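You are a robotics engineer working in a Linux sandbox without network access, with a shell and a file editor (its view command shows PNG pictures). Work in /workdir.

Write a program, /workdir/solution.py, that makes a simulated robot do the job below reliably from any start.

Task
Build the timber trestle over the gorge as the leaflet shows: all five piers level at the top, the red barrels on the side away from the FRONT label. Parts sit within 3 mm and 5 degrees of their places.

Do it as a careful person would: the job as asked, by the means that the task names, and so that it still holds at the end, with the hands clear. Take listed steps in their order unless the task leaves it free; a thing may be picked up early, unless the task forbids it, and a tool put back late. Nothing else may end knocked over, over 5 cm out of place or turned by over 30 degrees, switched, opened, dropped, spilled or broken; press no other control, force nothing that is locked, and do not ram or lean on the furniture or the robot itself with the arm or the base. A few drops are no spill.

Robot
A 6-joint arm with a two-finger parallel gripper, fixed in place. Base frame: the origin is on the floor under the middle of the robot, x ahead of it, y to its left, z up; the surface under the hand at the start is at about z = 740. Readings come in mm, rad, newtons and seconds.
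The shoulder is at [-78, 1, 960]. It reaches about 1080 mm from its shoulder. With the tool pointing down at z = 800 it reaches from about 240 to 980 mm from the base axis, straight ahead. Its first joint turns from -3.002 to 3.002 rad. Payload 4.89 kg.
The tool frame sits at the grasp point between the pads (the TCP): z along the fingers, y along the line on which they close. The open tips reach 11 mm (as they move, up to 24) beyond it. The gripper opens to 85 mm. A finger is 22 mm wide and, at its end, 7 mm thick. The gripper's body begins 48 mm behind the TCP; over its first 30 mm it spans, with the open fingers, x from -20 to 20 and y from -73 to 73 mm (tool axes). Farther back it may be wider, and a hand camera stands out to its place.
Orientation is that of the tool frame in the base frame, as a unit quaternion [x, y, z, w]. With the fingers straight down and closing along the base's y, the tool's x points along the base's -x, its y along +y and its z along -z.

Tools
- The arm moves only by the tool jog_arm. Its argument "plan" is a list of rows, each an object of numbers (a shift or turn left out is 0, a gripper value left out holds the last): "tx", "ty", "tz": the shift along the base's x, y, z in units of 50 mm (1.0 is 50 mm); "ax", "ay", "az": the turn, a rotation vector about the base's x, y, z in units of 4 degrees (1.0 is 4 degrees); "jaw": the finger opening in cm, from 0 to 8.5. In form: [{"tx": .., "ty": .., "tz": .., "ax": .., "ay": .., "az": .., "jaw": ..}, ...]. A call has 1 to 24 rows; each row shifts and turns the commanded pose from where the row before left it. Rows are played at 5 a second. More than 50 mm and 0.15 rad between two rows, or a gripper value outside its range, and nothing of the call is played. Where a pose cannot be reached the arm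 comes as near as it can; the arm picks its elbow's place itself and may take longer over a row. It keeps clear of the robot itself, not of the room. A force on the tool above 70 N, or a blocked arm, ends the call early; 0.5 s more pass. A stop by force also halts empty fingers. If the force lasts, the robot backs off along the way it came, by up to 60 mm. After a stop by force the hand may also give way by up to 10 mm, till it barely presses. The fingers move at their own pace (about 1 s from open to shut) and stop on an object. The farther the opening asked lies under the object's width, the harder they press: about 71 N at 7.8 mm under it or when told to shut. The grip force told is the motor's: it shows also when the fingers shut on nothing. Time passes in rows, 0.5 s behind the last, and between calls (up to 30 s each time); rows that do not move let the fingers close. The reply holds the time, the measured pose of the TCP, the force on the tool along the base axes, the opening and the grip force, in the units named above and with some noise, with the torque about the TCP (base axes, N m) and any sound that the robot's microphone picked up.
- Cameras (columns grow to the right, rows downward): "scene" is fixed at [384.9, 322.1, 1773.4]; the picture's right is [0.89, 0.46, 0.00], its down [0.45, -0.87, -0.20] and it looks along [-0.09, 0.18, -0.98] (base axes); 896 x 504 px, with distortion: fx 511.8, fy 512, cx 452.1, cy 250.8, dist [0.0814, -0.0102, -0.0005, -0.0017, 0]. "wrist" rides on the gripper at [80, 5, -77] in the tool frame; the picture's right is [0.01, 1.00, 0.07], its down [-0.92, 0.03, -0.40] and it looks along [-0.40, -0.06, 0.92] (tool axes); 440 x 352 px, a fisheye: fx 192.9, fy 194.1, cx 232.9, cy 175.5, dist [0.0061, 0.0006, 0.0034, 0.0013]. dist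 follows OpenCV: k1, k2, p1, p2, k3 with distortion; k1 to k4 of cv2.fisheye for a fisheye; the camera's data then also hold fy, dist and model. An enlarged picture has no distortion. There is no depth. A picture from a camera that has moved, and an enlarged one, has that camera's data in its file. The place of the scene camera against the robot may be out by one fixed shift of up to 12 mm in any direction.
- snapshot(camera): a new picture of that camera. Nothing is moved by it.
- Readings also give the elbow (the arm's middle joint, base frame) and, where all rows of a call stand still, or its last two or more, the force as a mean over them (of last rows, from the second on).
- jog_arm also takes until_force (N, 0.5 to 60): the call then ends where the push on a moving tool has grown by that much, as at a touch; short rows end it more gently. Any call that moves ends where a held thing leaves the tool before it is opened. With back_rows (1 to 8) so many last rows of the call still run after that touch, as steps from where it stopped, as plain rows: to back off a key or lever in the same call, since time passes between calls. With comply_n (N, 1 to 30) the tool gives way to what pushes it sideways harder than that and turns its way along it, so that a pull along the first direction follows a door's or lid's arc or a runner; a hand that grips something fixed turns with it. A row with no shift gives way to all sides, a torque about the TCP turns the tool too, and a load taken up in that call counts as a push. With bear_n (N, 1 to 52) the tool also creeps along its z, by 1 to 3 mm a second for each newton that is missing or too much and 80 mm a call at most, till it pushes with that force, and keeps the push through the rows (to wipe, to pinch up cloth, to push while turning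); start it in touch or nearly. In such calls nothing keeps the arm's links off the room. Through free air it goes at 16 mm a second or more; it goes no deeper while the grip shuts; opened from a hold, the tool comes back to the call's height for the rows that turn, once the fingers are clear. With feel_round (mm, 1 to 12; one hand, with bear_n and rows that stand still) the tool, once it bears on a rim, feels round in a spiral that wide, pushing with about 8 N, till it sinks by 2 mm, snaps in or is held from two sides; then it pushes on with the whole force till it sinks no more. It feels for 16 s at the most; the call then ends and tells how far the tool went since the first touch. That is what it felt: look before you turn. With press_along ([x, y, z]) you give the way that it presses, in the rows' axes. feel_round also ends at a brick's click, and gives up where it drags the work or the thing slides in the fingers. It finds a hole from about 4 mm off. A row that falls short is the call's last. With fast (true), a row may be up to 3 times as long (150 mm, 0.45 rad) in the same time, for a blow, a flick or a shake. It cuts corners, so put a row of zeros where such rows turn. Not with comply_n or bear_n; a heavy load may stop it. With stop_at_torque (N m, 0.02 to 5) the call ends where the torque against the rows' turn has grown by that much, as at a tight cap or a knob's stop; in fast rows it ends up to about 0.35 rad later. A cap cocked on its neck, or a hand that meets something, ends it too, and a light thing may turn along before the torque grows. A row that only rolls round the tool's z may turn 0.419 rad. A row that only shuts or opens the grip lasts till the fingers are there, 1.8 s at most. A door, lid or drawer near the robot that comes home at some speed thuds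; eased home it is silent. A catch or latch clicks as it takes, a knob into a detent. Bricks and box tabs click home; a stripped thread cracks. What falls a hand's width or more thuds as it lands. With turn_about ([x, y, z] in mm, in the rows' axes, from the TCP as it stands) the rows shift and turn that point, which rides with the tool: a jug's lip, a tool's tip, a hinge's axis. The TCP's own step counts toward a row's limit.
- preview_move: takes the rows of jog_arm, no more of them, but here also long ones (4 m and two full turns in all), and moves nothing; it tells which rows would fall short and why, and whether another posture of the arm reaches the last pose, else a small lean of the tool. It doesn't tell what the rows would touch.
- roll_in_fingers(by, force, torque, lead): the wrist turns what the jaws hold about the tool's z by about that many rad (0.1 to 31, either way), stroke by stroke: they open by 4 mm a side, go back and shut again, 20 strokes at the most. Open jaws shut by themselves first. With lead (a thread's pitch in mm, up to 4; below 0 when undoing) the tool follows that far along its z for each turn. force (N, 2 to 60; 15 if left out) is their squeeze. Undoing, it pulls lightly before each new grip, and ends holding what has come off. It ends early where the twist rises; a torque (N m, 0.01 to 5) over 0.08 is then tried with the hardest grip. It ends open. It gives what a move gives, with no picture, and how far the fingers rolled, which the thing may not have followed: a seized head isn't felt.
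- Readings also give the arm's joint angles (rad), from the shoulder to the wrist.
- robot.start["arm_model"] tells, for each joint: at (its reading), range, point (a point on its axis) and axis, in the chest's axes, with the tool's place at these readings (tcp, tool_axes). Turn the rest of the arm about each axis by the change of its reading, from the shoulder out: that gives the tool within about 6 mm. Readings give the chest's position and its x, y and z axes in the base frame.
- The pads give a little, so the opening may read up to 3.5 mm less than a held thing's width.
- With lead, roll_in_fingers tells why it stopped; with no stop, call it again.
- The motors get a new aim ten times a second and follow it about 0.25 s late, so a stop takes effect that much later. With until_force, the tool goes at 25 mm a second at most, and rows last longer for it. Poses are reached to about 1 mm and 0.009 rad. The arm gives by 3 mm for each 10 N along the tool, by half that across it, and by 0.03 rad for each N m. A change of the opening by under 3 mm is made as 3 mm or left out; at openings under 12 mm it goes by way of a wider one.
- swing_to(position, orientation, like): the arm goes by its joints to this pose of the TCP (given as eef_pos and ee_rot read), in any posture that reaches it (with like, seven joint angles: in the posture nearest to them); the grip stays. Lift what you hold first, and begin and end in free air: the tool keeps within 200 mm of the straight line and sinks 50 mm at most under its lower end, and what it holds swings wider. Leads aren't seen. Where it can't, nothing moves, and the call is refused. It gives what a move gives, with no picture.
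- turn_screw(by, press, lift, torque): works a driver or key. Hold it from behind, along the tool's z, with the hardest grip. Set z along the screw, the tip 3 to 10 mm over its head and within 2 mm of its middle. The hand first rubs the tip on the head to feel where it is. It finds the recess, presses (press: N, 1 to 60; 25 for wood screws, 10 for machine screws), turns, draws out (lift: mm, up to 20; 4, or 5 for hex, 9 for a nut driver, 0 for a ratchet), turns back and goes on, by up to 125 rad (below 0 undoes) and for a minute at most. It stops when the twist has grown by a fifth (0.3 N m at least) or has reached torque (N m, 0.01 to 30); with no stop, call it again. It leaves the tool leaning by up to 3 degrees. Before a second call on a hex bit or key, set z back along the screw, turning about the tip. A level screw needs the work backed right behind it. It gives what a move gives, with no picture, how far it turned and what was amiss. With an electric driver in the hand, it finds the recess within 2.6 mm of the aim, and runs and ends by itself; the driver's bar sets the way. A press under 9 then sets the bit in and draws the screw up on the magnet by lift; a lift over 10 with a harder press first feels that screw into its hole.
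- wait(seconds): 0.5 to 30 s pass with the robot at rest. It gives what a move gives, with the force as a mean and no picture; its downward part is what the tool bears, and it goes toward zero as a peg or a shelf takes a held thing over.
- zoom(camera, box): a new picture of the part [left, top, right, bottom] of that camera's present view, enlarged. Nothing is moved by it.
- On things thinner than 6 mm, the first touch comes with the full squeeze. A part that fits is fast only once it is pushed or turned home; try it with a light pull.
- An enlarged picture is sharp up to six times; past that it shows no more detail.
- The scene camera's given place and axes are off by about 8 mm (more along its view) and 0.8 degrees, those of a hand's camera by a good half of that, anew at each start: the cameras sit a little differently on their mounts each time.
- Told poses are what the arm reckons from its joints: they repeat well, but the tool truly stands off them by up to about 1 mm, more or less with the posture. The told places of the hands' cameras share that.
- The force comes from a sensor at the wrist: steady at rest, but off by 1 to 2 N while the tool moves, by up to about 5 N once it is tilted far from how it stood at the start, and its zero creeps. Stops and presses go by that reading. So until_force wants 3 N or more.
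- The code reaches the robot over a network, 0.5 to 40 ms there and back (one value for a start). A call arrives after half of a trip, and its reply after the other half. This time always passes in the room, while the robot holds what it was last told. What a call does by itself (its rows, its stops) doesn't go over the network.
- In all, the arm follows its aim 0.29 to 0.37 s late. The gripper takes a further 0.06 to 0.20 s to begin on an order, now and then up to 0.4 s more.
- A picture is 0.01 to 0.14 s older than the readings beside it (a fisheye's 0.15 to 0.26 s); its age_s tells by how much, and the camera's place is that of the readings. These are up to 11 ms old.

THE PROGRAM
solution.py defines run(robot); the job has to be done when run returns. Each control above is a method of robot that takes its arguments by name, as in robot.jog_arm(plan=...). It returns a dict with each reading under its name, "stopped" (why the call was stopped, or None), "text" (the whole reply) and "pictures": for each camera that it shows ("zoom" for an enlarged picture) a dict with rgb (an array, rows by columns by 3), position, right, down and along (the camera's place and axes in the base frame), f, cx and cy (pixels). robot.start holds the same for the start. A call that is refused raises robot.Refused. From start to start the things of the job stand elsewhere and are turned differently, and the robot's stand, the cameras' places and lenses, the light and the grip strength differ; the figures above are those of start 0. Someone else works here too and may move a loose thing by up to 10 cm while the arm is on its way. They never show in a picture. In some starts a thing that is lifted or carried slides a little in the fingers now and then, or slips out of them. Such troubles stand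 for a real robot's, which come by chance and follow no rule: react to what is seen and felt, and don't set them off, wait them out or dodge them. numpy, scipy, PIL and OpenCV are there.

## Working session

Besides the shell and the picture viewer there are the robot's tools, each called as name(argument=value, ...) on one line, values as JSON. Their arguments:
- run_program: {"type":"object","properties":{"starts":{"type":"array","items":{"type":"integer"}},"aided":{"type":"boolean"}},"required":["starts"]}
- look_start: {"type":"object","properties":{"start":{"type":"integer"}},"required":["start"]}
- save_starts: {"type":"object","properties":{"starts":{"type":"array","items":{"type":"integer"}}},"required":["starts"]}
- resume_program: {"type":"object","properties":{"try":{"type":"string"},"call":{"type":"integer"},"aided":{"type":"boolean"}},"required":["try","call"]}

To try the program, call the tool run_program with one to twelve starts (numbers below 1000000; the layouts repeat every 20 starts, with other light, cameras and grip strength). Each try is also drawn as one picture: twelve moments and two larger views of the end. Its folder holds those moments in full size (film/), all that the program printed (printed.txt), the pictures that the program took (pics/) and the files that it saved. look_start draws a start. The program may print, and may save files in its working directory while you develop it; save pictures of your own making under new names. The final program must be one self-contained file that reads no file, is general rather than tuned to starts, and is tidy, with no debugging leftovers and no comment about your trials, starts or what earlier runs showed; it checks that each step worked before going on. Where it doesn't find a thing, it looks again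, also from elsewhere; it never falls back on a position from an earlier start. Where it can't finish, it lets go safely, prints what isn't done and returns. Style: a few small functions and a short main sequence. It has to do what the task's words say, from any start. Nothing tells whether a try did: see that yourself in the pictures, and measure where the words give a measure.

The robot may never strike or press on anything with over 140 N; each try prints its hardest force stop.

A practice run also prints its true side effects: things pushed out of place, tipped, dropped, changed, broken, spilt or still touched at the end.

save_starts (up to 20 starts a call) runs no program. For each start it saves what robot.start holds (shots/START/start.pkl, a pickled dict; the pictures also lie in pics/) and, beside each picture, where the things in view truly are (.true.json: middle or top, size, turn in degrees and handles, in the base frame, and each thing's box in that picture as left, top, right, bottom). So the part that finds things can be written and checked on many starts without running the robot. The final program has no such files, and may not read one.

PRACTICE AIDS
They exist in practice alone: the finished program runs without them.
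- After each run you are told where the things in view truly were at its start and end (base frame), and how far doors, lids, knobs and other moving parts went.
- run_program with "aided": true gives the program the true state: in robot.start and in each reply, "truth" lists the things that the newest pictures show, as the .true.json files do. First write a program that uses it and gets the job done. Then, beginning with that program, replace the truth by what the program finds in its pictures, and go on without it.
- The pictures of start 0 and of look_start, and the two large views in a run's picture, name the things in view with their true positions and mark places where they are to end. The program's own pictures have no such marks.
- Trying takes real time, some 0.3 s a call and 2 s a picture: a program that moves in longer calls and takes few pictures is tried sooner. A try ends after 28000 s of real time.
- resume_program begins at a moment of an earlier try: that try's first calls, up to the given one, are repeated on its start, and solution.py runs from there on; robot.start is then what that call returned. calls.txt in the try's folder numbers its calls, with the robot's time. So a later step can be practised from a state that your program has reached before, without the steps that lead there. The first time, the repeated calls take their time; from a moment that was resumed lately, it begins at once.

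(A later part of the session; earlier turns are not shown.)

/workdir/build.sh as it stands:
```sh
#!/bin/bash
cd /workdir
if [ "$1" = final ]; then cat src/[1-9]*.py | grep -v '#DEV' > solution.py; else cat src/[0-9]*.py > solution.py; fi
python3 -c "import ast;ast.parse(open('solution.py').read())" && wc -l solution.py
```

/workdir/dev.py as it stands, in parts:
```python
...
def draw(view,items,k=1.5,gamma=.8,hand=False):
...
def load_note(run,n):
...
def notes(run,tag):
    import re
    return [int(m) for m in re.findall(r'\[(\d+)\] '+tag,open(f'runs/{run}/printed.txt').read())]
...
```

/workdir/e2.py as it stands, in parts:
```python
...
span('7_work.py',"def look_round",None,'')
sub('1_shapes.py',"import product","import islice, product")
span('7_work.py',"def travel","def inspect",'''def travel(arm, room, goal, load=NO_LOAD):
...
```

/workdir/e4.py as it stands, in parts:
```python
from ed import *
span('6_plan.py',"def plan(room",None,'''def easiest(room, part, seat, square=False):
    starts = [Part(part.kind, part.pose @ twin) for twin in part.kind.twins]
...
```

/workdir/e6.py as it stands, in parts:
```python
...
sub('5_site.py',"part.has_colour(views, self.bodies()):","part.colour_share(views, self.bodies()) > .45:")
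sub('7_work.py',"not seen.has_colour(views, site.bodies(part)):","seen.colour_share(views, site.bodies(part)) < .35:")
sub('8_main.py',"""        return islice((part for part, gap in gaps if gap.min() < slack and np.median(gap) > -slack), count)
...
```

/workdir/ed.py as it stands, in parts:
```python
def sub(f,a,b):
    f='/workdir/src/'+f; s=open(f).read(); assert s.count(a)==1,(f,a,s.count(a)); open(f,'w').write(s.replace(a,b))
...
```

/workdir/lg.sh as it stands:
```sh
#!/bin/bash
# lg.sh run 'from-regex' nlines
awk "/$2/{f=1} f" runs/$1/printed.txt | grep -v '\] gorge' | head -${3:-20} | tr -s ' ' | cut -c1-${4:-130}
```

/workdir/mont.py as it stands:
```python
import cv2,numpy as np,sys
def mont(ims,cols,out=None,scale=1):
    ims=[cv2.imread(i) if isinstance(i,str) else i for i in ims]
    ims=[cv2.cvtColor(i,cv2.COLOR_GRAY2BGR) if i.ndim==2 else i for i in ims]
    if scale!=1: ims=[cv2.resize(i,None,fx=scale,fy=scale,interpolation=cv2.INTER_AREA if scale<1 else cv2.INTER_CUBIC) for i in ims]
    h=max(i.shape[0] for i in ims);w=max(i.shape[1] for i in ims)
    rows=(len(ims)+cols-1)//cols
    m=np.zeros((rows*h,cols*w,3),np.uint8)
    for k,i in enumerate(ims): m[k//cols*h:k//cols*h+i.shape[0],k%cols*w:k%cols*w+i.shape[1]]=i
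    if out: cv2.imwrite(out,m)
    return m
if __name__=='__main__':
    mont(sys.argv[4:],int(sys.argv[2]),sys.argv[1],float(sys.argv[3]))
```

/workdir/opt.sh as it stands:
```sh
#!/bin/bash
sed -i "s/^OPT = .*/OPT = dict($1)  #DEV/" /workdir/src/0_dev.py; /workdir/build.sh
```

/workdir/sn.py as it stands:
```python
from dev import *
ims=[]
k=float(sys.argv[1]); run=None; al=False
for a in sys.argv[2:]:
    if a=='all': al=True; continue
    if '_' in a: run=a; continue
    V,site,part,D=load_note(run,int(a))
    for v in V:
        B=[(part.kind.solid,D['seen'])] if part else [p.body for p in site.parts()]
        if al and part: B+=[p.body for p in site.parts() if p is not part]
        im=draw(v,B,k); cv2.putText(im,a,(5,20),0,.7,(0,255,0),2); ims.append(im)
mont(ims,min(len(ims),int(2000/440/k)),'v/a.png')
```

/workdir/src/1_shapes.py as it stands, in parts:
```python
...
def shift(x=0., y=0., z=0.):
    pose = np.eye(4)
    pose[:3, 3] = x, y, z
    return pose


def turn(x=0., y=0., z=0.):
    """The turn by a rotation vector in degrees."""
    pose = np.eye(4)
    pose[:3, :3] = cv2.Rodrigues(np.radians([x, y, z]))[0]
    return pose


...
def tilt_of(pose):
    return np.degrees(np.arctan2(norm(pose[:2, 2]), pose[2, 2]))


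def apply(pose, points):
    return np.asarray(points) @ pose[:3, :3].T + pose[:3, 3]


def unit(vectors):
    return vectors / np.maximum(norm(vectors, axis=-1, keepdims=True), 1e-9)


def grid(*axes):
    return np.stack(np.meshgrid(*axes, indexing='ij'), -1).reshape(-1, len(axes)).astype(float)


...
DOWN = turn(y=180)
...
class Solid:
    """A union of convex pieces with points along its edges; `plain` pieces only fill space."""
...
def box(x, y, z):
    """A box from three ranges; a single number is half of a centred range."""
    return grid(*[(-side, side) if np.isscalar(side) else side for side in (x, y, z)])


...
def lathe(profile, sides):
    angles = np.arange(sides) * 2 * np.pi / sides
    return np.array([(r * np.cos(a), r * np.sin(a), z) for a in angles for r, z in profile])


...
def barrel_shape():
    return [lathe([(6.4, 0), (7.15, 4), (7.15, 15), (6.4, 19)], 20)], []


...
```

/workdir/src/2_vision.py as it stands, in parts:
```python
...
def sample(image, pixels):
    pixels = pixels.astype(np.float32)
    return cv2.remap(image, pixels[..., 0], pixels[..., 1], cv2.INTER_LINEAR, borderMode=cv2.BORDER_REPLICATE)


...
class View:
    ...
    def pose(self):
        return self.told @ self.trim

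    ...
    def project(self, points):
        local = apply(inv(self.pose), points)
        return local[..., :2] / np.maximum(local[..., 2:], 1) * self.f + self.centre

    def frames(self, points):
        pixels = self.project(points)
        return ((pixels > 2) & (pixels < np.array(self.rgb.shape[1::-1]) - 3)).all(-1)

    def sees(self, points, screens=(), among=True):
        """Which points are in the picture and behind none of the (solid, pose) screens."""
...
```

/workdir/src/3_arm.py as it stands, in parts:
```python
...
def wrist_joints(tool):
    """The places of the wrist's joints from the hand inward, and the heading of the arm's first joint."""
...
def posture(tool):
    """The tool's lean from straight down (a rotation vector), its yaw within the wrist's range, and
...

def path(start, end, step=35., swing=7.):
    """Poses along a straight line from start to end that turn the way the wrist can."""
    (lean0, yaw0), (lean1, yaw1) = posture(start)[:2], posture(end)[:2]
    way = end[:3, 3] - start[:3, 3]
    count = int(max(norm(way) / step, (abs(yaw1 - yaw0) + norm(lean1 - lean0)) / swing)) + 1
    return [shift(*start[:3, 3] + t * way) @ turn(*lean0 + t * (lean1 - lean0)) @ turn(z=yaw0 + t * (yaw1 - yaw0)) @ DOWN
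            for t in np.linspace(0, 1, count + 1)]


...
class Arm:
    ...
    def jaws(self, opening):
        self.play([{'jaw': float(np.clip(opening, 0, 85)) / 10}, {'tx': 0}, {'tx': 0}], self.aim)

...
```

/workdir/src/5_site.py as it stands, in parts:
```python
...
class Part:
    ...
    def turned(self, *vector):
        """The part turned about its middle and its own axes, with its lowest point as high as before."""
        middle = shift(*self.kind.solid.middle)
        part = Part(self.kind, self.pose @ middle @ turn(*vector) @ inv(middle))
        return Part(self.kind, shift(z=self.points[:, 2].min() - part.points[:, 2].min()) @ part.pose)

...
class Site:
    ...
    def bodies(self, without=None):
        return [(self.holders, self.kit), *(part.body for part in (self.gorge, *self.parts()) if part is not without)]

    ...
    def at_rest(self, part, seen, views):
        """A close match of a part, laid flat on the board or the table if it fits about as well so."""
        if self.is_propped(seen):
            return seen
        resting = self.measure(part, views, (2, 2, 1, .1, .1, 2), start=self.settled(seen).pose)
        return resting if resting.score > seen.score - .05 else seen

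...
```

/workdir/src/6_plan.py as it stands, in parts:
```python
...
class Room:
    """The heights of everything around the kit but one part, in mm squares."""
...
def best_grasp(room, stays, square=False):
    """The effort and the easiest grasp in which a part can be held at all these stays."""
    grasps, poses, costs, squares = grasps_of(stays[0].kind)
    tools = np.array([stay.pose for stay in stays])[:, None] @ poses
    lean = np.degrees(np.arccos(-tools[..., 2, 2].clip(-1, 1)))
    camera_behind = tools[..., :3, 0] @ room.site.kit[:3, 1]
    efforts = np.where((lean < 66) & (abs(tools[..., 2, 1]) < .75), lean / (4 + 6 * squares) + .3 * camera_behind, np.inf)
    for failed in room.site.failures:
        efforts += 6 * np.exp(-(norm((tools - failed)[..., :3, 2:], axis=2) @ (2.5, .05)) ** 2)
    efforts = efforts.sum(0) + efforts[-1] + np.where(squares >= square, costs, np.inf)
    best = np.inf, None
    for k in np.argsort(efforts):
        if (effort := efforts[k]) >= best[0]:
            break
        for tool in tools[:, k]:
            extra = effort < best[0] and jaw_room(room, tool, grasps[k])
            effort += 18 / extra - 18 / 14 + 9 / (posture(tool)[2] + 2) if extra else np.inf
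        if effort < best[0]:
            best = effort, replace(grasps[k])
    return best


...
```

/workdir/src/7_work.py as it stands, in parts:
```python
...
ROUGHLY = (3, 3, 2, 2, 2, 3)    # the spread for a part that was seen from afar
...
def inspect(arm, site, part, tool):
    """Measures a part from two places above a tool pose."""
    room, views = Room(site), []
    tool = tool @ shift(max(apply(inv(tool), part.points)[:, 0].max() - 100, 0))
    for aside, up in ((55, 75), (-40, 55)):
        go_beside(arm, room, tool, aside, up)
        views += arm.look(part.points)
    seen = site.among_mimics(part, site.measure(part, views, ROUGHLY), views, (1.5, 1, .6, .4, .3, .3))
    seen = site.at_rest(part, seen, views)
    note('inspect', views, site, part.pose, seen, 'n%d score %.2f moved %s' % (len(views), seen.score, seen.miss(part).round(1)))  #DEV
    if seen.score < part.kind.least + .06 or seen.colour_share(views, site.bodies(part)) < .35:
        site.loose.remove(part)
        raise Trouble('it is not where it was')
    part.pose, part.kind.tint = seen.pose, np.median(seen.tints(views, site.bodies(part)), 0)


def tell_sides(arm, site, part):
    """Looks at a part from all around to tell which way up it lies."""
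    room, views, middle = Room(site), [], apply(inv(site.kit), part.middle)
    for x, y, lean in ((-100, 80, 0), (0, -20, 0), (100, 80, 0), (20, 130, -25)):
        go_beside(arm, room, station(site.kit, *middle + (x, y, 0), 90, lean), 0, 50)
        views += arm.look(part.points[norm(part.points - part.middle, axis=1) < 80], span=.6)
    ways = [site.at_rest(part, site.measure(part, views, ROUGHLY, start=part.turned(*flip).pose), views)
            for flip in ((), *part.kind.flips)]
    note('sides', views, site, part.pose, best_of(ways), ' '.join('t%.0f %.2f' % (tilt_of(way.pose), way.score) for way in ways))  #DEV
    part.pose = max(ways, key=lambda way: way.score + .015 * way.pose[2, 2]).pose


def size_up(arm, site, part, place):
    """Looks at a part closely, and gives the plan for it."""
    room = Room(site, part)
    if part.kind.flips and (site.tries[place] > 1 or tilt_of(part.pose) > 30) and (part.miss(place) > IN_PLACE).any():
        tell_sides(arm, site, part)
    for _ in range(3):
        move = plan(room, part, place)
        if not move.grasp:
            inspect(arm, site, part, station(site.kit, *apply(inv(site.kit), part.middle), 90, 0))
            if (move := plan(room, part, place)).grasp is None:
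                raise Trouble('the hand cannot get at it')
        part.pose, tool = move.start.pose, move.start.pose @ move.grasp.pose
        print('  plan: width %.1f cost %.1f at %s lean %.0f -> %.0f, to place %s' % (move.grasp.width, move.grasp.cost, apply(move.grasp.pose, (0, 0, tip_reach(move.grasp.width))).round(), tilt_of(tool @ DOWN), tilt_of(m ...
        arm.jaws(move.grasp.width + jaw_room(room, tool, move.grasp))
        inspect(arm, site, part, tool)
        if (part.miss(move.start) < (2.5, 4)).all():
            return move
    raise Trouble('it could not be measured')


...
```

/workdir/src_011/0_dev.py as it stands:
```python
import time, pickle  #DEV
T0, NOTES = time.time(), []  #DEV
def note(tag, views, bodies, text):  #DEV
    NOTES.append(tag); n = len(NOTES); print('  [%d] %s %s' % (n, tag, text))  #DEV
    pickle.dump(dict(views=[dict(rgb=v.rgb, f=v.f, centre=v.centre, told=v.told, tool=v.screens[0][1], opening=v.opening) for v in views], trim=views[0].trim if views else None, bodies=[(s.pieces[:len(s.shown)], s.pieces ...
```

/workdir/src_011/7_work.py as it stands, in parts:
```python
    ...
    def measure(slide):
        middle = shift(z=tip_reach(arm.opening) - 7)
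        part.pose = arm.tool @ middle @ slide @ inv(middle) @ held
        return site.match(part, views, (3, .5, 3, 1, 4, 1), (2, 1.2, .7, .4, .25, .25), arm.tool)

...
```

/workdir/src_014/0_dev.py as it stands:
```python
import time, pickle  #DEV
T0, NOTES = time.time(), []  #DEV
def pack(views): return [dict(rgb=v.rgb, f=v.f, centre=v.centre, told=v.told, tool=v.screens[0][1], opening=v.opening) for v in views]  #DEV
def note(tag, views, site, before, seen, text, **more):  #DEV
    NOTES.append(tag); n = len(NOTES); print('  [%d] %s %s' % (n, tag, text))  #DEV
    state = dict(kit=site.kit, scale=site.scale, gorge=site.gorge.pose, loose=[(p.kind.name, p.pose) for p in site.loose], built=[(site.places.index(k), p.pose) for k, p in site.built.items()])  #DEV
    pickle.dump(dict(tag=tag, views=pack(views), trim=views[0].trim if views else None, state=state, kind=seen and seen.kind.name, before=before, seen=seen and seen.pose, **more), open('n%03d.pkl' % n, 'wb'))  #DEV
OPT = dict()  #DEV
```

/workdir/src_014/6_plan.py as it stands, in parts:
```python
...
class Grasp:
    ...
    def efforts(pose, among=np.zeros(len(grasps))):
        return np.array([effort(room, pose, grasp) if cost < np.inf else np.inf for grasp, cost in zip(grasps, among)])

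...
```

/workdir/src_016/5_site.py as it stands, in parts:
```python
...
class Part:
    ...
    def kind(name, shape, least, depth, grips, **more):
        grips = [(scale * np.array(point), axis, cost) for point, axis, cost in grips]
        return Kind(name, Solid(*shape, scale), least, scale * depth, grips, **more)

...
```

```bash
cd /workdir && export OMP_NUM_THREADS=1 OPENBLAS_NUM_THREADS=1 && cat > cr2.py <<'EOF'
from dev import *
# cr2.py R px cols [o] run n ...
R,px,cols=float(sys.argv[1]),int(sys.argv[2]),int(sys.argv[3]); ims=[]; over=False
for a in sys.argv[4:]:
    if a=='o': over=True; continue
    if '_' in a: run=a; continue
    V,site,part,D=load_note(run,int(a)); part.pose=D['seen']; p=part.middle
    for v in V:
        if not v.frames(p): continue
        k=px/2/(R*v.f/norm(p-v.eye)); im=cv2.getRectSubPix(draw(v,[part.body] if over else [],k),(px,px),tuple(map(float,(v.project(p)+.5)*k)))
        cv2.putText(im,a,(5,20),0,.7,(0,255,0),2); ims.append(im)
mont(ims,cols,'v/a.png')
EOF
python3 cr2.py 18 200 6 017_start2 15 25 24 33 32
```

```text
(no output)
```

View /workdir/v/a.png

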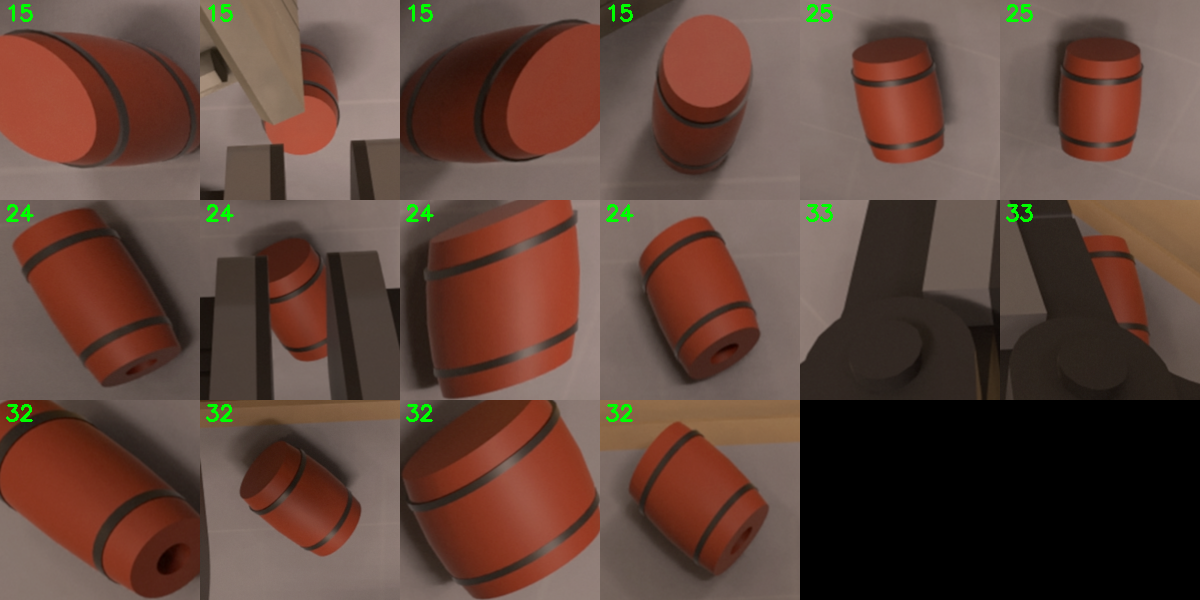

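```bash
cd /workdir && export OMP_NUM_THREADS=1 OPENBLAS_NUM_THREADS=1 && python3 - <<'EOF'
from ed import *
sub('1_shapes.py','''    return [lathe([(6.4, 0), (7.15, 4), (7.15, 15), (6.4, 19)], 20)], []''','''    hole = lathe([(2.6, 0), (2.6, .5)], 10)
    return [lathe([(6.4, .15), (7.15, 4), (7.15, 15), (6.4, 19)], 20), hole], []''')
sub('3_arm.py','''def path(start''','''def upright(tool):
    """The pose with the fingers straight down, if it leans much."""
    lean, yaw = posture(tool)[:2]
    heading = wrist_joints(shift(*tool[:3, 3]) @ DOWN)[1]
    return tool if norm(lean) < 20 else shift(*tool[:3, 3]) @ turn(z=np.clip(yaw, heading - 160, heading + 160)) @ DOWN


def path(start''')
sub('7_work.py','''    room, views = Room(site), []
    tool = tool @ shift(max''','''    room, views, tool = Room(site), [], upright(tool)
    tool = tool @ shift(max''')
sub('7_work.py','(0, -20, 0), (100, 80, 0), (20, 130, -25)','(45, -10, 0), (100, 80, 0), (20, 130, -25)')
sub('7_work.py','''apply(inv(site.kit), part.middle)
    for x, y, lean in ((-100''','''apply(inv(site.kit), part.middle)
    arm.jaws(0)
    for x, y, lean in ((-100''')
sub('6_plan.py','''    efforts = np.where((lean < 66) & (abs(tools[..., 2, 1]) < .75), lean / (4 + 6 * squares) + .3 * camera_behind, np.inf)''','''    efforts = lean / (4 + 8 * squares) + (lean / 30) ** 2 + .3 * camera_behind
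    efforts[(lean > 66) | (abs(tools[..., 2, 1]) > .75)] = np.inf''')
EOF
cat > t20.py <<'EOF'
from dev import *
for run in sys.argv[1:]:
    for n in notes(run,'sides'):
        V,site,part,D=load_note(run,n)
        ways = [site.at_rest(part, site.measure(part, V, ROUGHLY, start=part.turned(*flip).pose), V) for flip in ((), *part.kind.flips)]
        print(run,n,' '.join('t%.0f %s %.2f |' % (tilt_of(w.pose),(inv(site.kit)@w.pose)[:2,2].round(1), w.score) for w in ways))
EOF
python3 t20.py 017_start1 017_start2; python3 t11.py | cut -c1-150
```

```text
017_start1 15 t0 [0. 0.] 0.79 | t180 [-0. -0.] 0.64 |
017_start1 23 t0 [-0. -0.] 0.67 | t180 [0. 0.] 0.53 |
017_start2 15 t0 [ 0. -0.] 0.76 | t180 [-0.  0.] 0.62 |
017_start2 20 t90 [ 0. -1.] 0.76 | t90 [-0.  1.] 0.71 |
017_start2 24 t92 [ 0.4 -0.9] 0.79 | t88 [-0.4  0.9] 0.73 |
017_start2 28 t87 [-0.5  0.9] 0.65 | t93 [ 0.5 -0.9] 0.70 |
017_start2 32 t88 [-0.7  0.7] 0.65 | t92 [ 0.7 -0.7] 0.72 |
017_start2 36 t93 [ 0.7 -0.7] 0.75 | t87 [-0.7  0.7] 0.68 |
016_start28 5
tallest pier [-23. -96.  16.] eff 60.8 cost 16.0 w 32.8 sq 0 at [  2. -24.  33.] lean 20 20 6 6 (array([ 219., -152.,    4.]), 90) 0.07 5.4s
tallest pier [ 219. -152.    4.] eff 25.3 cost 9.0 w 69.1 sq 1 at [-6.  0. 75.] lean 60 30 14 14 place 0.03 0.1s
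016_start25 70
deck [ 82. -86.   6.] eff 8.9 cost 9.5 w 12.1 sq 0 at [  0. -21.   9.] lean 0 0 14 14 (array([358., -67.,   6.]), 0) 0.03 2.8s
deck [358. -67.   6.] eff -0.1 cost 0.0 w 54.8 sq 1 at [0. 0. 3.] lean 0 0 14 14 place 0.03 0.0s
016_start3 54
stringer [ -6. -97.   5.] eff 191.5 cost 1.5 w 11.8 sq 1 at [83.  1.  6.] lean 0 0 10 14 (array([-279., -132.,    5.]), 90) 0.03 14.5s
stringer [-279. -132.    5.] eff 61.7 cost 4.3 w 14.0 sq 0 at [138.   1.   5.] lean 24 44 14 6 (array([-271., -132.,    7.]), 22) 0.03 5.9s
stringer [-271. -132.    6.] eff 1.6 cost 0.0 w 9.8 sq 1 at [-83.   0.   3.] lean 0 0 14 6 place 0.03 0.1s
016_start3 54
stringer [ -6. -97.   6.] eff 2.4 cost 0.0 w 9.8 sq 1 at [-83.   0.   3.] lean 0 0 10 6 place 0.03 0.1s
014_start0 41
stringer [  6. -85.   5.] eff 15.2 cost 1.5 w 10.7 sq 0 at [80.  1.  6.] lean 15 15 6 14 (array([ 353., -173.,    6.]), 0) 0.03 25.5s
stringer [ 353. -173.    6.] eff 0.0 cost 0.0 w 9.5 sq 1 at [-80.   0.   3.] lean 0 0 14 14 place 0.03 0.1s
```

```bash
cd /workdir && ./opt.sh "only=[1,2,7,8,9,10], drop=[(7,),(8,),(9,),(10,)], tries=6"
```

```text
1517 solution.py
```

run_program(starts=[3,5,7,8])

```text
start 3: the program ran to its end; ended at 463 s after 423 calls; force stops 0; side effects: none; picture: runs/018_start3/film.png
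truly, at the start (base frame, mm): shortest timber pier middle [537.0, 728.0, 765.0], turned -178.0 degrees; medium timber pier middle [-63.0, 714.0, 780.0], turned 2.0 degrees; tallest timber pier middle [-4.0, 709.0, 789.0], turned -178.0 degrees; tall timber pier middle [478.0, 732.0, 786.0], turned 2.0 degrees; short timber pier middle [-122.0, 705.0, 771.0], turned -178.0 degrees; stone abutment middle [200.0, 535.0, 767.0], turned 71.0 degrees; long stringer middle [236.0, 604.0, 749.0], turned -175.0 degrees; track deck middle [-163.0, 536.0, 748.0], turned 76.0 degrees; red water barrel middle [-78.0, 546.0, 753.0], turned 125.0 degrees; stone abutment middle [416.0, 530.0, 767.0], turned 66.0 degrees; long stringer middle [242.0, 572.0, 749.0], turned -178.0 degrees; track deck middle [616.0, 679.0, 750.0], turned 57.0 degrees; red water barrel middle [500.0, 643.0, 753.0], turned -70.0 degrees
truly, at the end (base frame, mm): shortest timber pier middle [537.0, 728.0, 765.0], turned -178.0 degrees; medium timber pier middle [-63.0, 714.0, 780.0], turned 2.0 degrees; tallest timber pier middle [-4.0, 709.0, 789.0], turned -178.0 degrees; tall timber pier middle [478.0, 732.0, 786.0], turned 2.0 degrees; short timber pier middle [-122.0, 705.0, 771.0], turned -178.0 degrees; stone abutment middle [71.0, 712.0, 832.0], turned -178.0 degrees; long stringer middle [235.0, 733.0, 846.0], turned 2.0 degrees; track deck middle [-163.0, 536.0, 748.0], turned 76.0 degrees; red water barrel middle [-78.0, 546.0, 753.0], turned 125.0 degrees; stone abutment middle [402.0, 723.0, 832.0], turned 2.0 degrees; long stringer middle [242.0, 561.0, 748.0], turned -178.0 degrees; track deck middle [616.0, 679.0, 750.0], turned 57.0 degrees; red water barrel middle [500.0, 643.0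, 753.0], turned -70.0 degrees
                                                                                                                                                                                                                                                                                                                                                                                                                                                                                                                                                                                                                                                                                                                                                                                                                                                                                                                                                                                                                                                                                                                                                                                                                                                                                                                                                                                                                                                                                                                                                                                                                                                                                                                                                                                                                                                                                                                                                                                                                                                                                                                                                                                                                                                                                                                                                                                                                          BUILT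 2 ['stringer: practice drop @131', 'stringer: it is not where it was @254', 'stringer: it is not where it was @316', 'stringer: it is not where it was @389'] t 641

start 5: the program ran to its end; ended at 639 s after 521 calls; force stops 0; side effects: none; picture: runs/018_start5/film.png
truly, at the start (base frame, mm): shortest timber pier middle [668.0, 482.0, 777.0], turned 172.0 degrees; medium timber pier middle [87.0, 573.0, 791.0], turned -8.0 degrees; tallest timber pier middle [143.0, 558.0, 800.0], turned 172.0 degrees; tall timber pier middle [612.0, 496.0, 797.0], turned -8.0 degrees; short timber pier middle [29.0, 575.0, 783.0], turned 172.0 degrees; stone abutment middle [-16.0, 412.0, 779.0], turned -43.0 degrees; long stringer middle [596.0, 268.0, 752.0], turned -7.0 degrees; track deck middle [82.0, 471.0, 762.0], turned 172.0 degrees; red water barrel middle [36.0, 423.0, 765.0], turned -32.0 degrees; stone abutment middle [768.0, 373.0, 770.0], turned 178.0 degrees; long stringer middle [352.0, 379.0, 761.0], turned -7.0 degrees; track deck middle [627.0, 377.0, 762.0], turned 171.0 degrees; red water barrel middle [671.0, 321.0, 765.0], turned 117.0 degrees
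truly, at the end (base frame, mm): shortest timber pier middle [668.0, 482.0, 777.0], turned 172.0 degrees; medium timber pier middle [87.0, 573.0, 791.0], turned -8.0 degrees; tallest timber pier middle [143.0, 558.0, 800.0], turned 172.0 degrees; tall timber pier middle [612.0, 496.0, 797.0], turned -8.0 degrees; short timber pier middle [29.0, 575.0, 783.0], turned 172.0 degrees; stone abutment middle [217.0, 548.0, 842.0], turned 171.0 degrees; long stringer middle [256.0, 348.0, 760.0], turned 36.0 degrees; track deck middle [82.0, 471.0, 762.0], turned 172.0 degrees; red water barrel middle [36.0, 423.0, 765.0], turned -32.0 degrees; stone abutment middle [537.0, 501.0, 842.0], turned -8.0 degrees; long stringer middle [379.0, 539.0, 856.0], turned -8.0 degrees; track deck middle [627.0, 377.0, 762.0], turned 171.0 degrees; red water barrel middle [671.0, 321.0, 765.0], turned 117.0 degrees; trestle kit board middle [369.0, 467.0, 755.0], turned -8.0 degrees; plaster gorge middle [377.0, 524.0, 790.0], turned -8.0 degrees
                                                                                                                                                                                                                                                                                                                                                                                                                                                                                                                                                                                                                                                                                                                                                                                                                                                                                                                                                                                                                                                                                                                                                                                                                                                                                                                                                                                                           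                                                                                                                                                                                                                                                                                                                                                                                                                                                                                                                                                                                                                                                                                                                                                                                                                                                                         BUILT 3 ['stringer: practice drop @141', 'stringer: it is not where it was @214', 'stringer: it is not where it was @335', 'stringer: practice drop @416', 'stringer: it is not where it was @509', 'stock: the arm fell short @512', 'stock: the arm fell short @515', 'stock: the arm fell short @518'] t 893

start 7: the program ran to its end; ended at 797 s after 614 calls; force stops 0; side effects: none; picture: runs/018_start7/film.png
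truly, at the start (base frame, mm): shortest timber pier middle [780.0, 580.0, 779.0], turned 167.0 degrees; medium timber pier middle [229.0, 711.0, 792.0], turned -13.0 degrees; tallest timber pier middle [282.0, 693.0, 801.0], turned 167.0 degrees; tall timber pier middle [727.0, 598.0, 798.0], turned -13.0 degrees; short timber pier middle [173.0, 717.0, 784.0], turned 167.0 degrees; stone abutment middle [190.0, 493.0, 778.0], turned 127.0 degrees; long stringer middle [495.0, 549.0, 764.0], turned -14.0 degrees; track deck middle [206.0, 605.0, 764.0], turned 153.0 degrees; red water barrel middle [160.0, 556.0, 767.0], turned 169.0 degrees; stone abutment middle [620.0, 440.0, 780.0], turned 65.0 degrees; long stringer middle [469.0, 504.0, 764.0], turned 174.0 degrees; track deck middle [853.0, 610.0, 764.0], turned -105.0 degrees; red water barrel middle [758.0, 406.0, 767.0], turned 161.0 degrees; trestle kit board middle [491.0, 588.0, 757.0], turned -13.0 degrees
truly, at the end (base frame, mm): shortest timber pier middle [780.0, 580.0, 779.0], turned 167.0 degrees; medium timber pier middle [229.0, 711.0, 792.0], turned -13.0 degrees; tallest timber pier middle [282.0, 693.0, 801.0], turned 167.0 degrees; tall timber pier middle [727.0, 598.0, 798.0], turned -13.0 degrees; short timber pier middle [174.0, 717.0, 784.0], turned 167.0 degrees; stone abutment middle [656.0, 608.0, 842.0], turned -13.0 degrees; long stringer middle [501.0, 628.0, 854.0], turned -13.0 degrees; track deck middle [425.0, 660.0, 862.0], turned -13.0 degrees; red water barrel middle [160.0, 556.0, 767.0], turned 169.0 degrees; stone abutment middle [352.0, 677.0, 842.0], turned 167.0 degrees; long stringer middle [508.0, 657.0, 854.0], turned -13.0 degrees; track deck middle [583.0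, 625.0, 862.0], turned 167.0 degrees; red water barrel middle [758.0, 406.0, 767.0], turned 161.0 degrees; plaster gorge middle [504.0, 642.0, 792.0], turned -13.0 degrees; trestle kit board middle [491.0, 588.0, 757.0], turned -13.0 degrees; trestle leaflet middle [475.0, 886.0, 882.0], turned -12.0 degrees
                                                                                                                                                                                                                                                                                                                                                                                                                                                                                                                                                                                                                                                                                                                                                                                                                                                                                                                                                                                                                                                                                                                                                                                                                                                                                                                                                                                                                                                                                                                                                                                                                                                                                                                                                                                                                                                                                                                                                                                                                                                                                                                                                                         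                                                                                                                                                                                                                                                                                    BUILT 6 ['stringer: practice drop @126', 'stringer: practice drop @255', 'deck: practice drop @421', 'deck: practice drop @525'] t 998

start 8: the program ran to its end; ended at 700 s after 526 calls; force stops 0; side effects: none; picture: runs/018_start8/film.png
truly, at the start (base frame, mm): shortest timber pier middle [592.0, 608.0, 773.0], turned 173.0 degrees; medium timber pier middle [11.0, 683.0, 787.0], turned -7.0 degrees; tallest timber pier middle [67.0, 670.0, 796.0], turned 173.0 degrees; tall timber pier middle [535.0, 620.0, 793.0], turned -7.0 degrees; short timber pier middle [-47.0, 683.0, 779.0], turned 173.0 degrees; stone abutment middle [58.0, 507.0, 775.0], turned -44.0 degrees; long stringer middle [270.0, 553.0, 757.0], turned 168.0 degrees; track deck middle [-94.0, 760.0, 750.0], turned 85.0 degrees; red water barrel middle [-28.0, 541.0, 761.0], turned 63.0 degrees; stone abutment middle [655.0, 449.0, 775.0], turned -52.0 degrees; long stringer middle [295.0, 485.0, 757.0], turned -18.0 degrees; track deck middle [677.0, 599.0, 758.0], turned -121.0 degrees; red water barrel middle [587.0, 488.0, 761.0], turned -177.0 degrees
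truly, at the end (base frame, mm): shortest timber pier middle [592.0, 608.0, 773.0], turned 173.0 degrees; medium timber pier middle [11.0, 683.0, 787.0], turned -7.0 degrees; tallest timber pier middle [67.0, 670.0, 796.0], turned 173.0 degrees; tall timber pier middle [535.0, 620.0, 793.0], turned -7.0 degrees; short timber pier middle [-47.0, 683.0, 779.0], turned 173.0 degrees; stone abutment middle [141.0, 661.0, 838.0], turned 173.0 degrees; long stringer middle [174.0, 465.0, 756.0], turned 38.0 degrees; track deck middle [-94.0, 760.0, 750.0], turned 85.0 degrees; red water barrel middle [-28.0, 541.0, 761.0], turned 63.0 degrees; stone abutment middle [461.0, 623.0, 838.0], turned -7.0 degrees; long stringer middle [440.0, 446.0, 756.0], turned -143.0 degrees; track deck middle [677.0, 599.0, 758.0], turned -121.0 degrees; red water barrel middle [587.0, 488.0, 761.0], turned -177.0 degrees; trestle kit board middle [294.0, 585.0, 751.0], turned -7.0 degrees; plaster gorge middle [301.0, 642.0, 786.0], turned -7.0 degrees
                                                                                                                                                                                                                                                                                                                                                                                                                                                                                                                                                                                                                                                                                                                                                                                                                                                                                                                                                                                                                                                                                                                                                                                                                                                                                                                                                                                                       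                                                                                                                                                                                                                                                                                                                                                                                                                                                                                                                                                                                                                                                                                                                                                                                                                                                                                                                                                                                                  BUILT 2 ['stringer: practice drop @127', 'stringer: the fingers did not shut on it @206', 'stringer: it is not where it was @301', 'stringer: the fingers did not shut on it @424'] t 1012
```

```bash
cd /workdir && for s in 3 8; do ./lg.sh 018_start$s 'practice' 120 110 | egrep 'sides|missing|plan|inspect|Trouble|width .* of|down' | sed 's/plan: width//; s/score//; s/inspect n./insp/'; echo; done
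```

```text
Trouble: practice drop
missing [] [('stringer', [-0.0, -156.0, 6.0], 96, 0.73), ('stringer', [-31.0, -198.0, 9.0], 9, 0.71)]
 [15] sides t10 0.53 t96 0.42 t168 0.53 t77 0.44
  9.8 cost 0.0 at [-83. 0. 3.] lean 10 -> 0, to place [0. 0.]
 [16] insp  0.64 moved [0.5 0.5]
 width 9.9 of 9.8, force 60
 hover: off [0.8 0.9] down: off [-0.9 -0.2 -1.2] [ 0. 0.2 -0.1] [-1.3, 0.2, 2.5] 
 [19] insp  0.67 moved [2.1 0.4]
 [21] sides t2 0.58 t90 0.39 t177 0.53 t90 0.42
  9.8 cost 0.0 at [-83. 0. 3.] lean 2 -> 0, to place [0. 0.]
 [22] insp  0.51 moved [5. 2.1]
Trouble: it is not where it was
missing [] []
  9.8 cost 0.0 at [-83. 0. 3.] lean 1 -> 0, to place [0. 0.]
 [24] insp  0.64 moved [0.7 0.9]
 [26] sides t1 0.61 t90 0.40 t179 0.65 t88 0.41
  13.4 cost 0.0 at [-83. 1. 9.] lean 23 -> 44, to place [297. 118.]
 [27] insp  0.52 moved [0.4 0.2]
Trouble: it is not where it was
missing [] [('stringer', [-15.0, 15.0, 101.0], 3, 0.58)]
 [30] sides t2 0.63 t84 0.41 t178 0.65 t93 0.40
  9.8 cost 0.0 at [-83. 0. 3.] lean 2 -> 0, to place [0. 0.]
 [31] insp  0.50 moved [10.2 1.9]
Trouble: it is not where it was
missing [] []

Trouble: practice drop
missing [] [('stringer', [1.0, -56.0, 23.0], 97, 0.69)]
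 [15] sides t96 0.58 t6 0.40 t89 0.70 t174 0.49
  12.9 cost 4.0 at [72. -0. 5.] lean 23 -> 44, to place [375. 50.]
 [16] insp  0.70 moved [0.8 0.1]
 width 5.9 of 12.9, force 0
Trouble: the fingers did not shut on it
missing [] [('stringer', [9.0, -58.0, 22.0], 80, 0.69)]
 [19] sides t79 0.64 t12 0.42 t103 0.63 t166 0.55
  14.1 cost 2.8 at [135. -4. 4.] lean 14 -> 44, to place [294. 50.]
 [20] insp  0.81 moved [0.5 0.3]
 width 11.5 of 14.1, force 41
 hover: off [0.4 1. ] down: off [-0.3 0.9 -3.4] [ 0.4 0.2 -0.2] [1.0, 0.0, -0.6] 
 [21] insp  0.45 moved [0.8 0.9]
Trouble: it is not where it was
missing [] [('stringer', [196.0, -182.0, 5.0], 90, 0.71)]
 [24] sides t0 0.68 t89 0.50 t179 0.71 t81 0.54
  11.3 cost 1.5 at [81. 1. 6.] lean 23 -> 44, to place [274. 118.]
 [25] insp  0.87 moved [0.8 1.1]
 width 10.1 of 11.3, force 56
 hover: off [1. 0.4] down: off [-0.5 -0.2 -0.4] [ 0.1 -0.5 0. ] [-0.3, -1.7, 8.7] 
 [26] insp  0.65 moved [4.4 5.6]
 [27] sides t90 0.45 t0 0.31 t86 0.54 t173 0.55
  13.5 cost 1.5 at [81. 1. 5.] lean 20 -> 44, to place [327. 92.]
 [28] insp  0.68 moved [0.9 3.9]
 width 6.5 of 13.5, force 0
Trouble: the fingers did not shut on it
missing [] [('stringer', [197.0, -182.0, 4.0], 90, 0.7)]
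 [31] sides t90 0.68 t1 0.47 t95 0.53 t180 0.42
  11.5 cost 3.5 at [-81. -1. 6.] lean 0 -> 0, to place [249. 98.]
 [32] insp  0.74 moved [0.9 0.3]
 width 11.5 of 11.5, force 37
 hover: off [0.2 0.6] down: off [-0.1 0.2 -0. ] [ 0. -0.1 -0. ] [-0.4, -1.4, 8.0] 
 [34] insp  0.78 moved [2.1 0.1]
```

```bash
cd /workdir && export OMP_NUM_THREADS=1 OPENBLAS_NUM_THREADS=1 && python3 sn.py 1.0 018_start3 19 && python3 -c "
import cv2; im=cv2.imread('v/a.png'); print(im.shape)"; grep -A3 '\[19\]' runs/018_start3/printed.txt | cut -c1-100;  grep mimics runs/018_start3/printed.txt
```

```text
(440, 1760, 3)
  [19] inspect n4 score 0.67 moved [2.1 0.4]
  [20] gorge n2 score 0.68 off [-0.   0.6  0.3] 0.06
  miss [2.5 0.4]
Next: the stringer
  mimics 0.87 0.65 0.86 0.72 0.72
  mimics 0.64 0.52 0.54 0.65 0.56
  mimics 0.52 0.52 0.52 0.62 0.52
  mimics 0.49 0.48 0.51 0.49 0.48
  mimics 0.50 0.49 0.52 0.64 0.50
  mimics 0.51 0.48 0.53 0.67 0.51
  mimics 0.46 0.41 0.41 0.47 0.50
```

View /workdir/v/a.png

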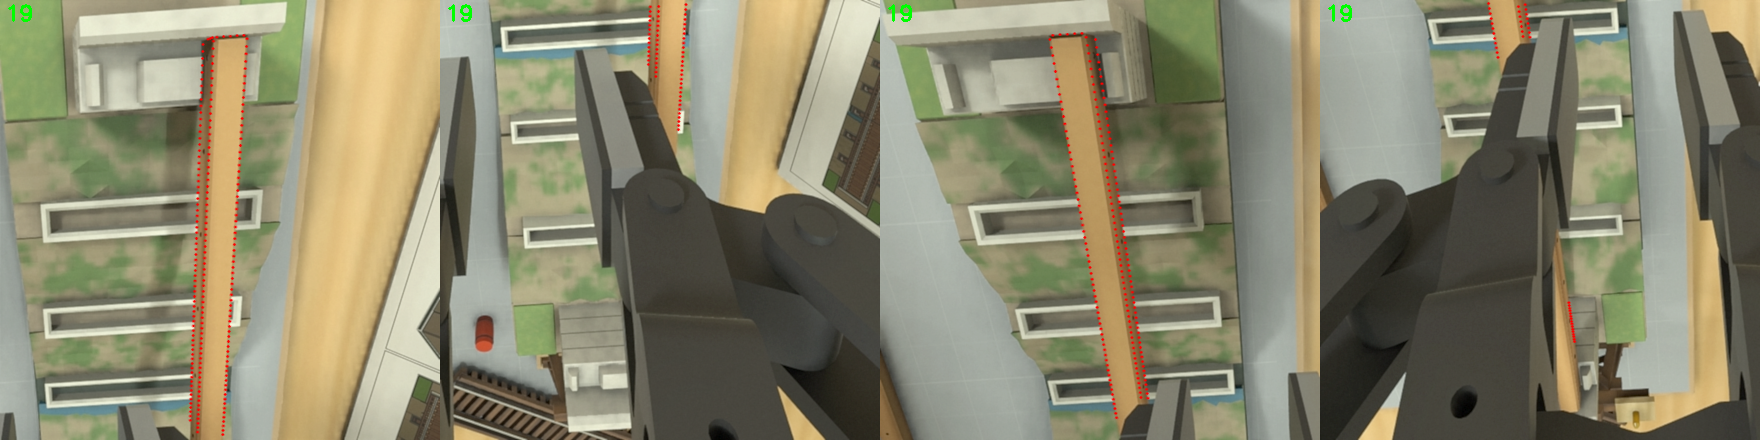

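```bash
cd /workdir && export OMP_NUM_THREADS=1 OPENBLAS_NUM_THREADS=1 && cat > t21.py <<'EOF'
from dev import *
ims=[]
for run,n in (('018_start3',19),('018_start3',16),('018_start3',11),('018_start8',32),('018_start8',34),('016_start25',57)):
    V,site,p,D=load_note(run,n); p.pose=D['seen']; row=[]
    ends=apply(p.pose,np.array([(165,0,6),(-165,0,6)])*site.scale)
    for v in V:
        for e in ends:
            if v.frames(e) and norm(e-v.eye)<250:
                k=140/(14*v.f/norm(e-v.eye)); im=cv2.getRectSubPix(draw(v,[],k),(280,280),tuple(map(float,(v.project(e)+.5)*k))); cv2.putText(im,'%s/%d'%(run[-2:],n),(5,20),0,.7,(0,255,0),2); row.append(im)
    ims+=row[:2]
mont(ims,6,'v/a.png')
EOF
python3 t21.py
```

```text
(no output)
```

View /workdir/v/a.png

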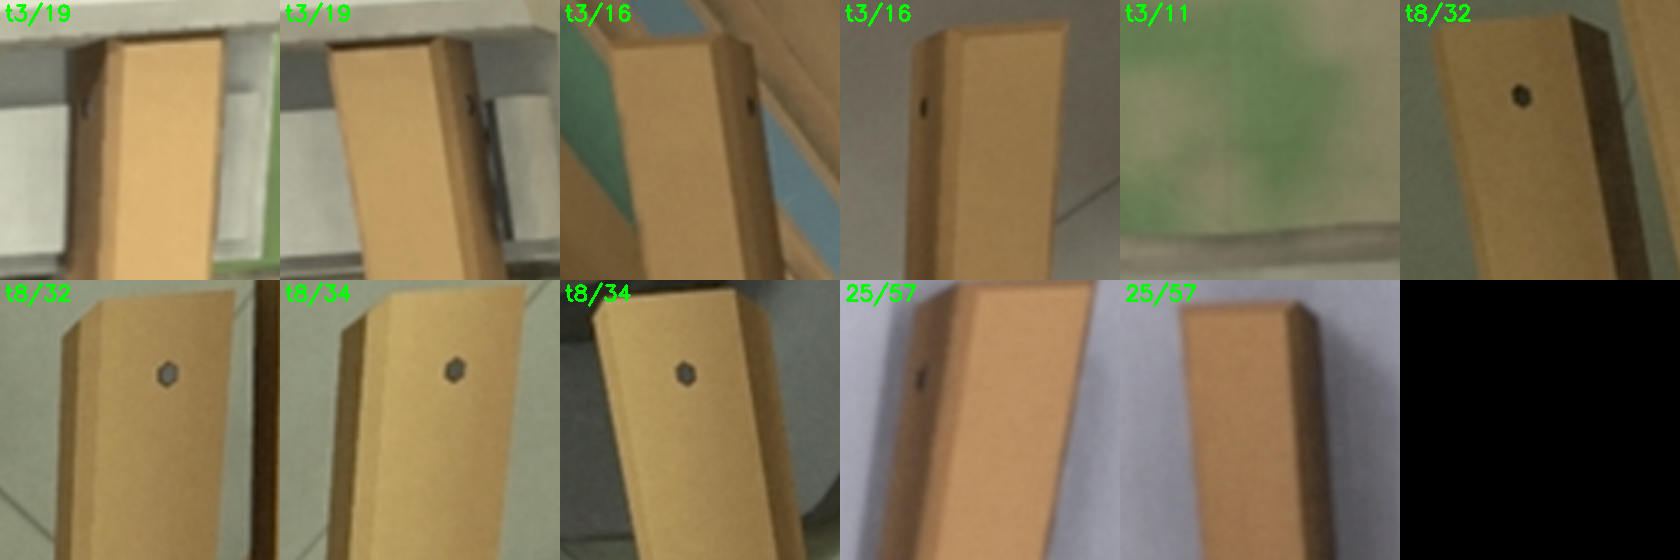

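```bash
cd /workdir && export OMP_NUM_THREADS=1 OPENBLAS_NUM_THREADS=1 && cat > t22.py <<'EOF'
from dev import *
C=(('018_start3',15,180),('018_start3',16,180),('018_start3',21,180),('018_start3',26,'?'),('016_start25',57,180),('018_start8',24,0),('016_start25',43,0),('016_start3',43,0),('018_start8',31,90),('018_start8',32,90),('018_start8',34,90),('016_start3',56,90))
for run,n,truth in C:
    V,site,part,D=load_note(run,n); part.pose=D['seen']; s='%s %2d %3s'%(run[-2:],n,truth)
    if tilt_of(part.pose)>135: part.pose=part.turned(180).pose
    for c in (1,1.2,1.5):
        part.kind.solid=Solid([np.vstack([box(173,5,(c,12)),box(173-c,5-c,(0,))])],[],site.scale)
        ways = [site.at_rest(part, site.measure(part, V, ROUGHLY, start=part.turned(*flip).pose), V) for flip in ((), *part.kind.flips)]
        s+=' | '+' '.join('%.0f'%(100*w.score) for w in ways)
    print(s)
EOF
python3 t22.py
```

```text
t3 15 180 | 52 39 49 43 | 52 38 48 44 | 52 41 42 43
t3 16 180 | 64 39 65 49 | 65 50 63 45 | 67 52 54 51
t3 21 180 | 50 32 50 30 | 50 31 48 28 | 52 40 41 34
t3 26   ? | 63 43 58 37 | 63 41 56 32 | 62 45 47 33
25 57 180 | 69 70 59 65 | 69 70 53 63 | 70 69 47 60
t8 24   0 | 68 42 51 43 | 69 33 50 43 | 70 42 47 42
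25 43   0 | 83 71 57 61 | 84 67 56 58 | 85 68 58 64
t3 43   0 | 84 61 53 67 | 85 59 53 70 | 86 60 54 72
t8 31  90 | 56 47 53 29 | 61 47 51 28 | 59 46 45 28
t8 32  90 | 65 42 53 60 | 66 42 51 61 | 66 38 45 61
t8 34  90 | 74 42 60 61 | 76 41 59 62 | 76 41 60 64
t3 56  90 | 78 55 62 49 | 78 54 58 48 | 72 55 56 47
```

```bash
cd /workdir && export OMP_NUM_THREADS=1 OPENBLAS_NUM_THREADS=1 && cat > t23.py <<'EOF'
from dev import *
C=(('018_start3',15,180),('018_start3',21,180),('016_start25',57,180),('018_start8',24,0),('018_start8',31,90),('018_start8',15,90))
ims=[]
for run,n,truth in C:
    V,site,part,D=load_note(run,n); part.pose=D['seen']; s=site.scale
    im=np.full((300,330,3),255,np.uint8); cv2.putText(im,'%s/%d %s'%(run[-2:],n,truth),(5,14),0,.5,(0,0,0),1); row=0
    for v in V:
        for ci,(y,z) in enumerate(((5,12),(-5,12),(5,0),(-5,0))):
            line=apply(part.pose,s*grid(range(-170,170),(y,),(z,))); e=apply(inv(part.pose),v.eye)[1:]-(0,6); ang=unit(e)*np.sign([y,z-6])
            if ang.min()<.2: continue
            ok=v.sees(line,site.bodies(part))&(norm(line-v.eye,axis=1)<230)
            if ok.sum()<30: continue
            nrm=unit(np.cross(line[0]-v.eye,part.pose[:3,0])); off=np.arange(-4,4.01,.1)
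            P=sample(np.sqrt(v.rgb.astype(np.float32)),v.project(line[ok][:,None]+off[:,None]*nrm)).mean((0,2))
            g=abs(np.diff(P)); x0=165*(ci%2); 
            cv2.polylines(im,[np.c_[x0+2*np.arange(80),55+row*34-g/g.max()*32].astype(np.int32)],False,(0,0,255) if ci<2 else (255,0,0)); row+=1
    cv2.line(im,(80,20),(80,300),(0,200,0)); cv2.line(im,(245,20),(245,300),(0,200,0)); ims.append(im)
mont(ims,6,'v/a.png')
EOF
python3 t23.py
```

```text
(no output)
```

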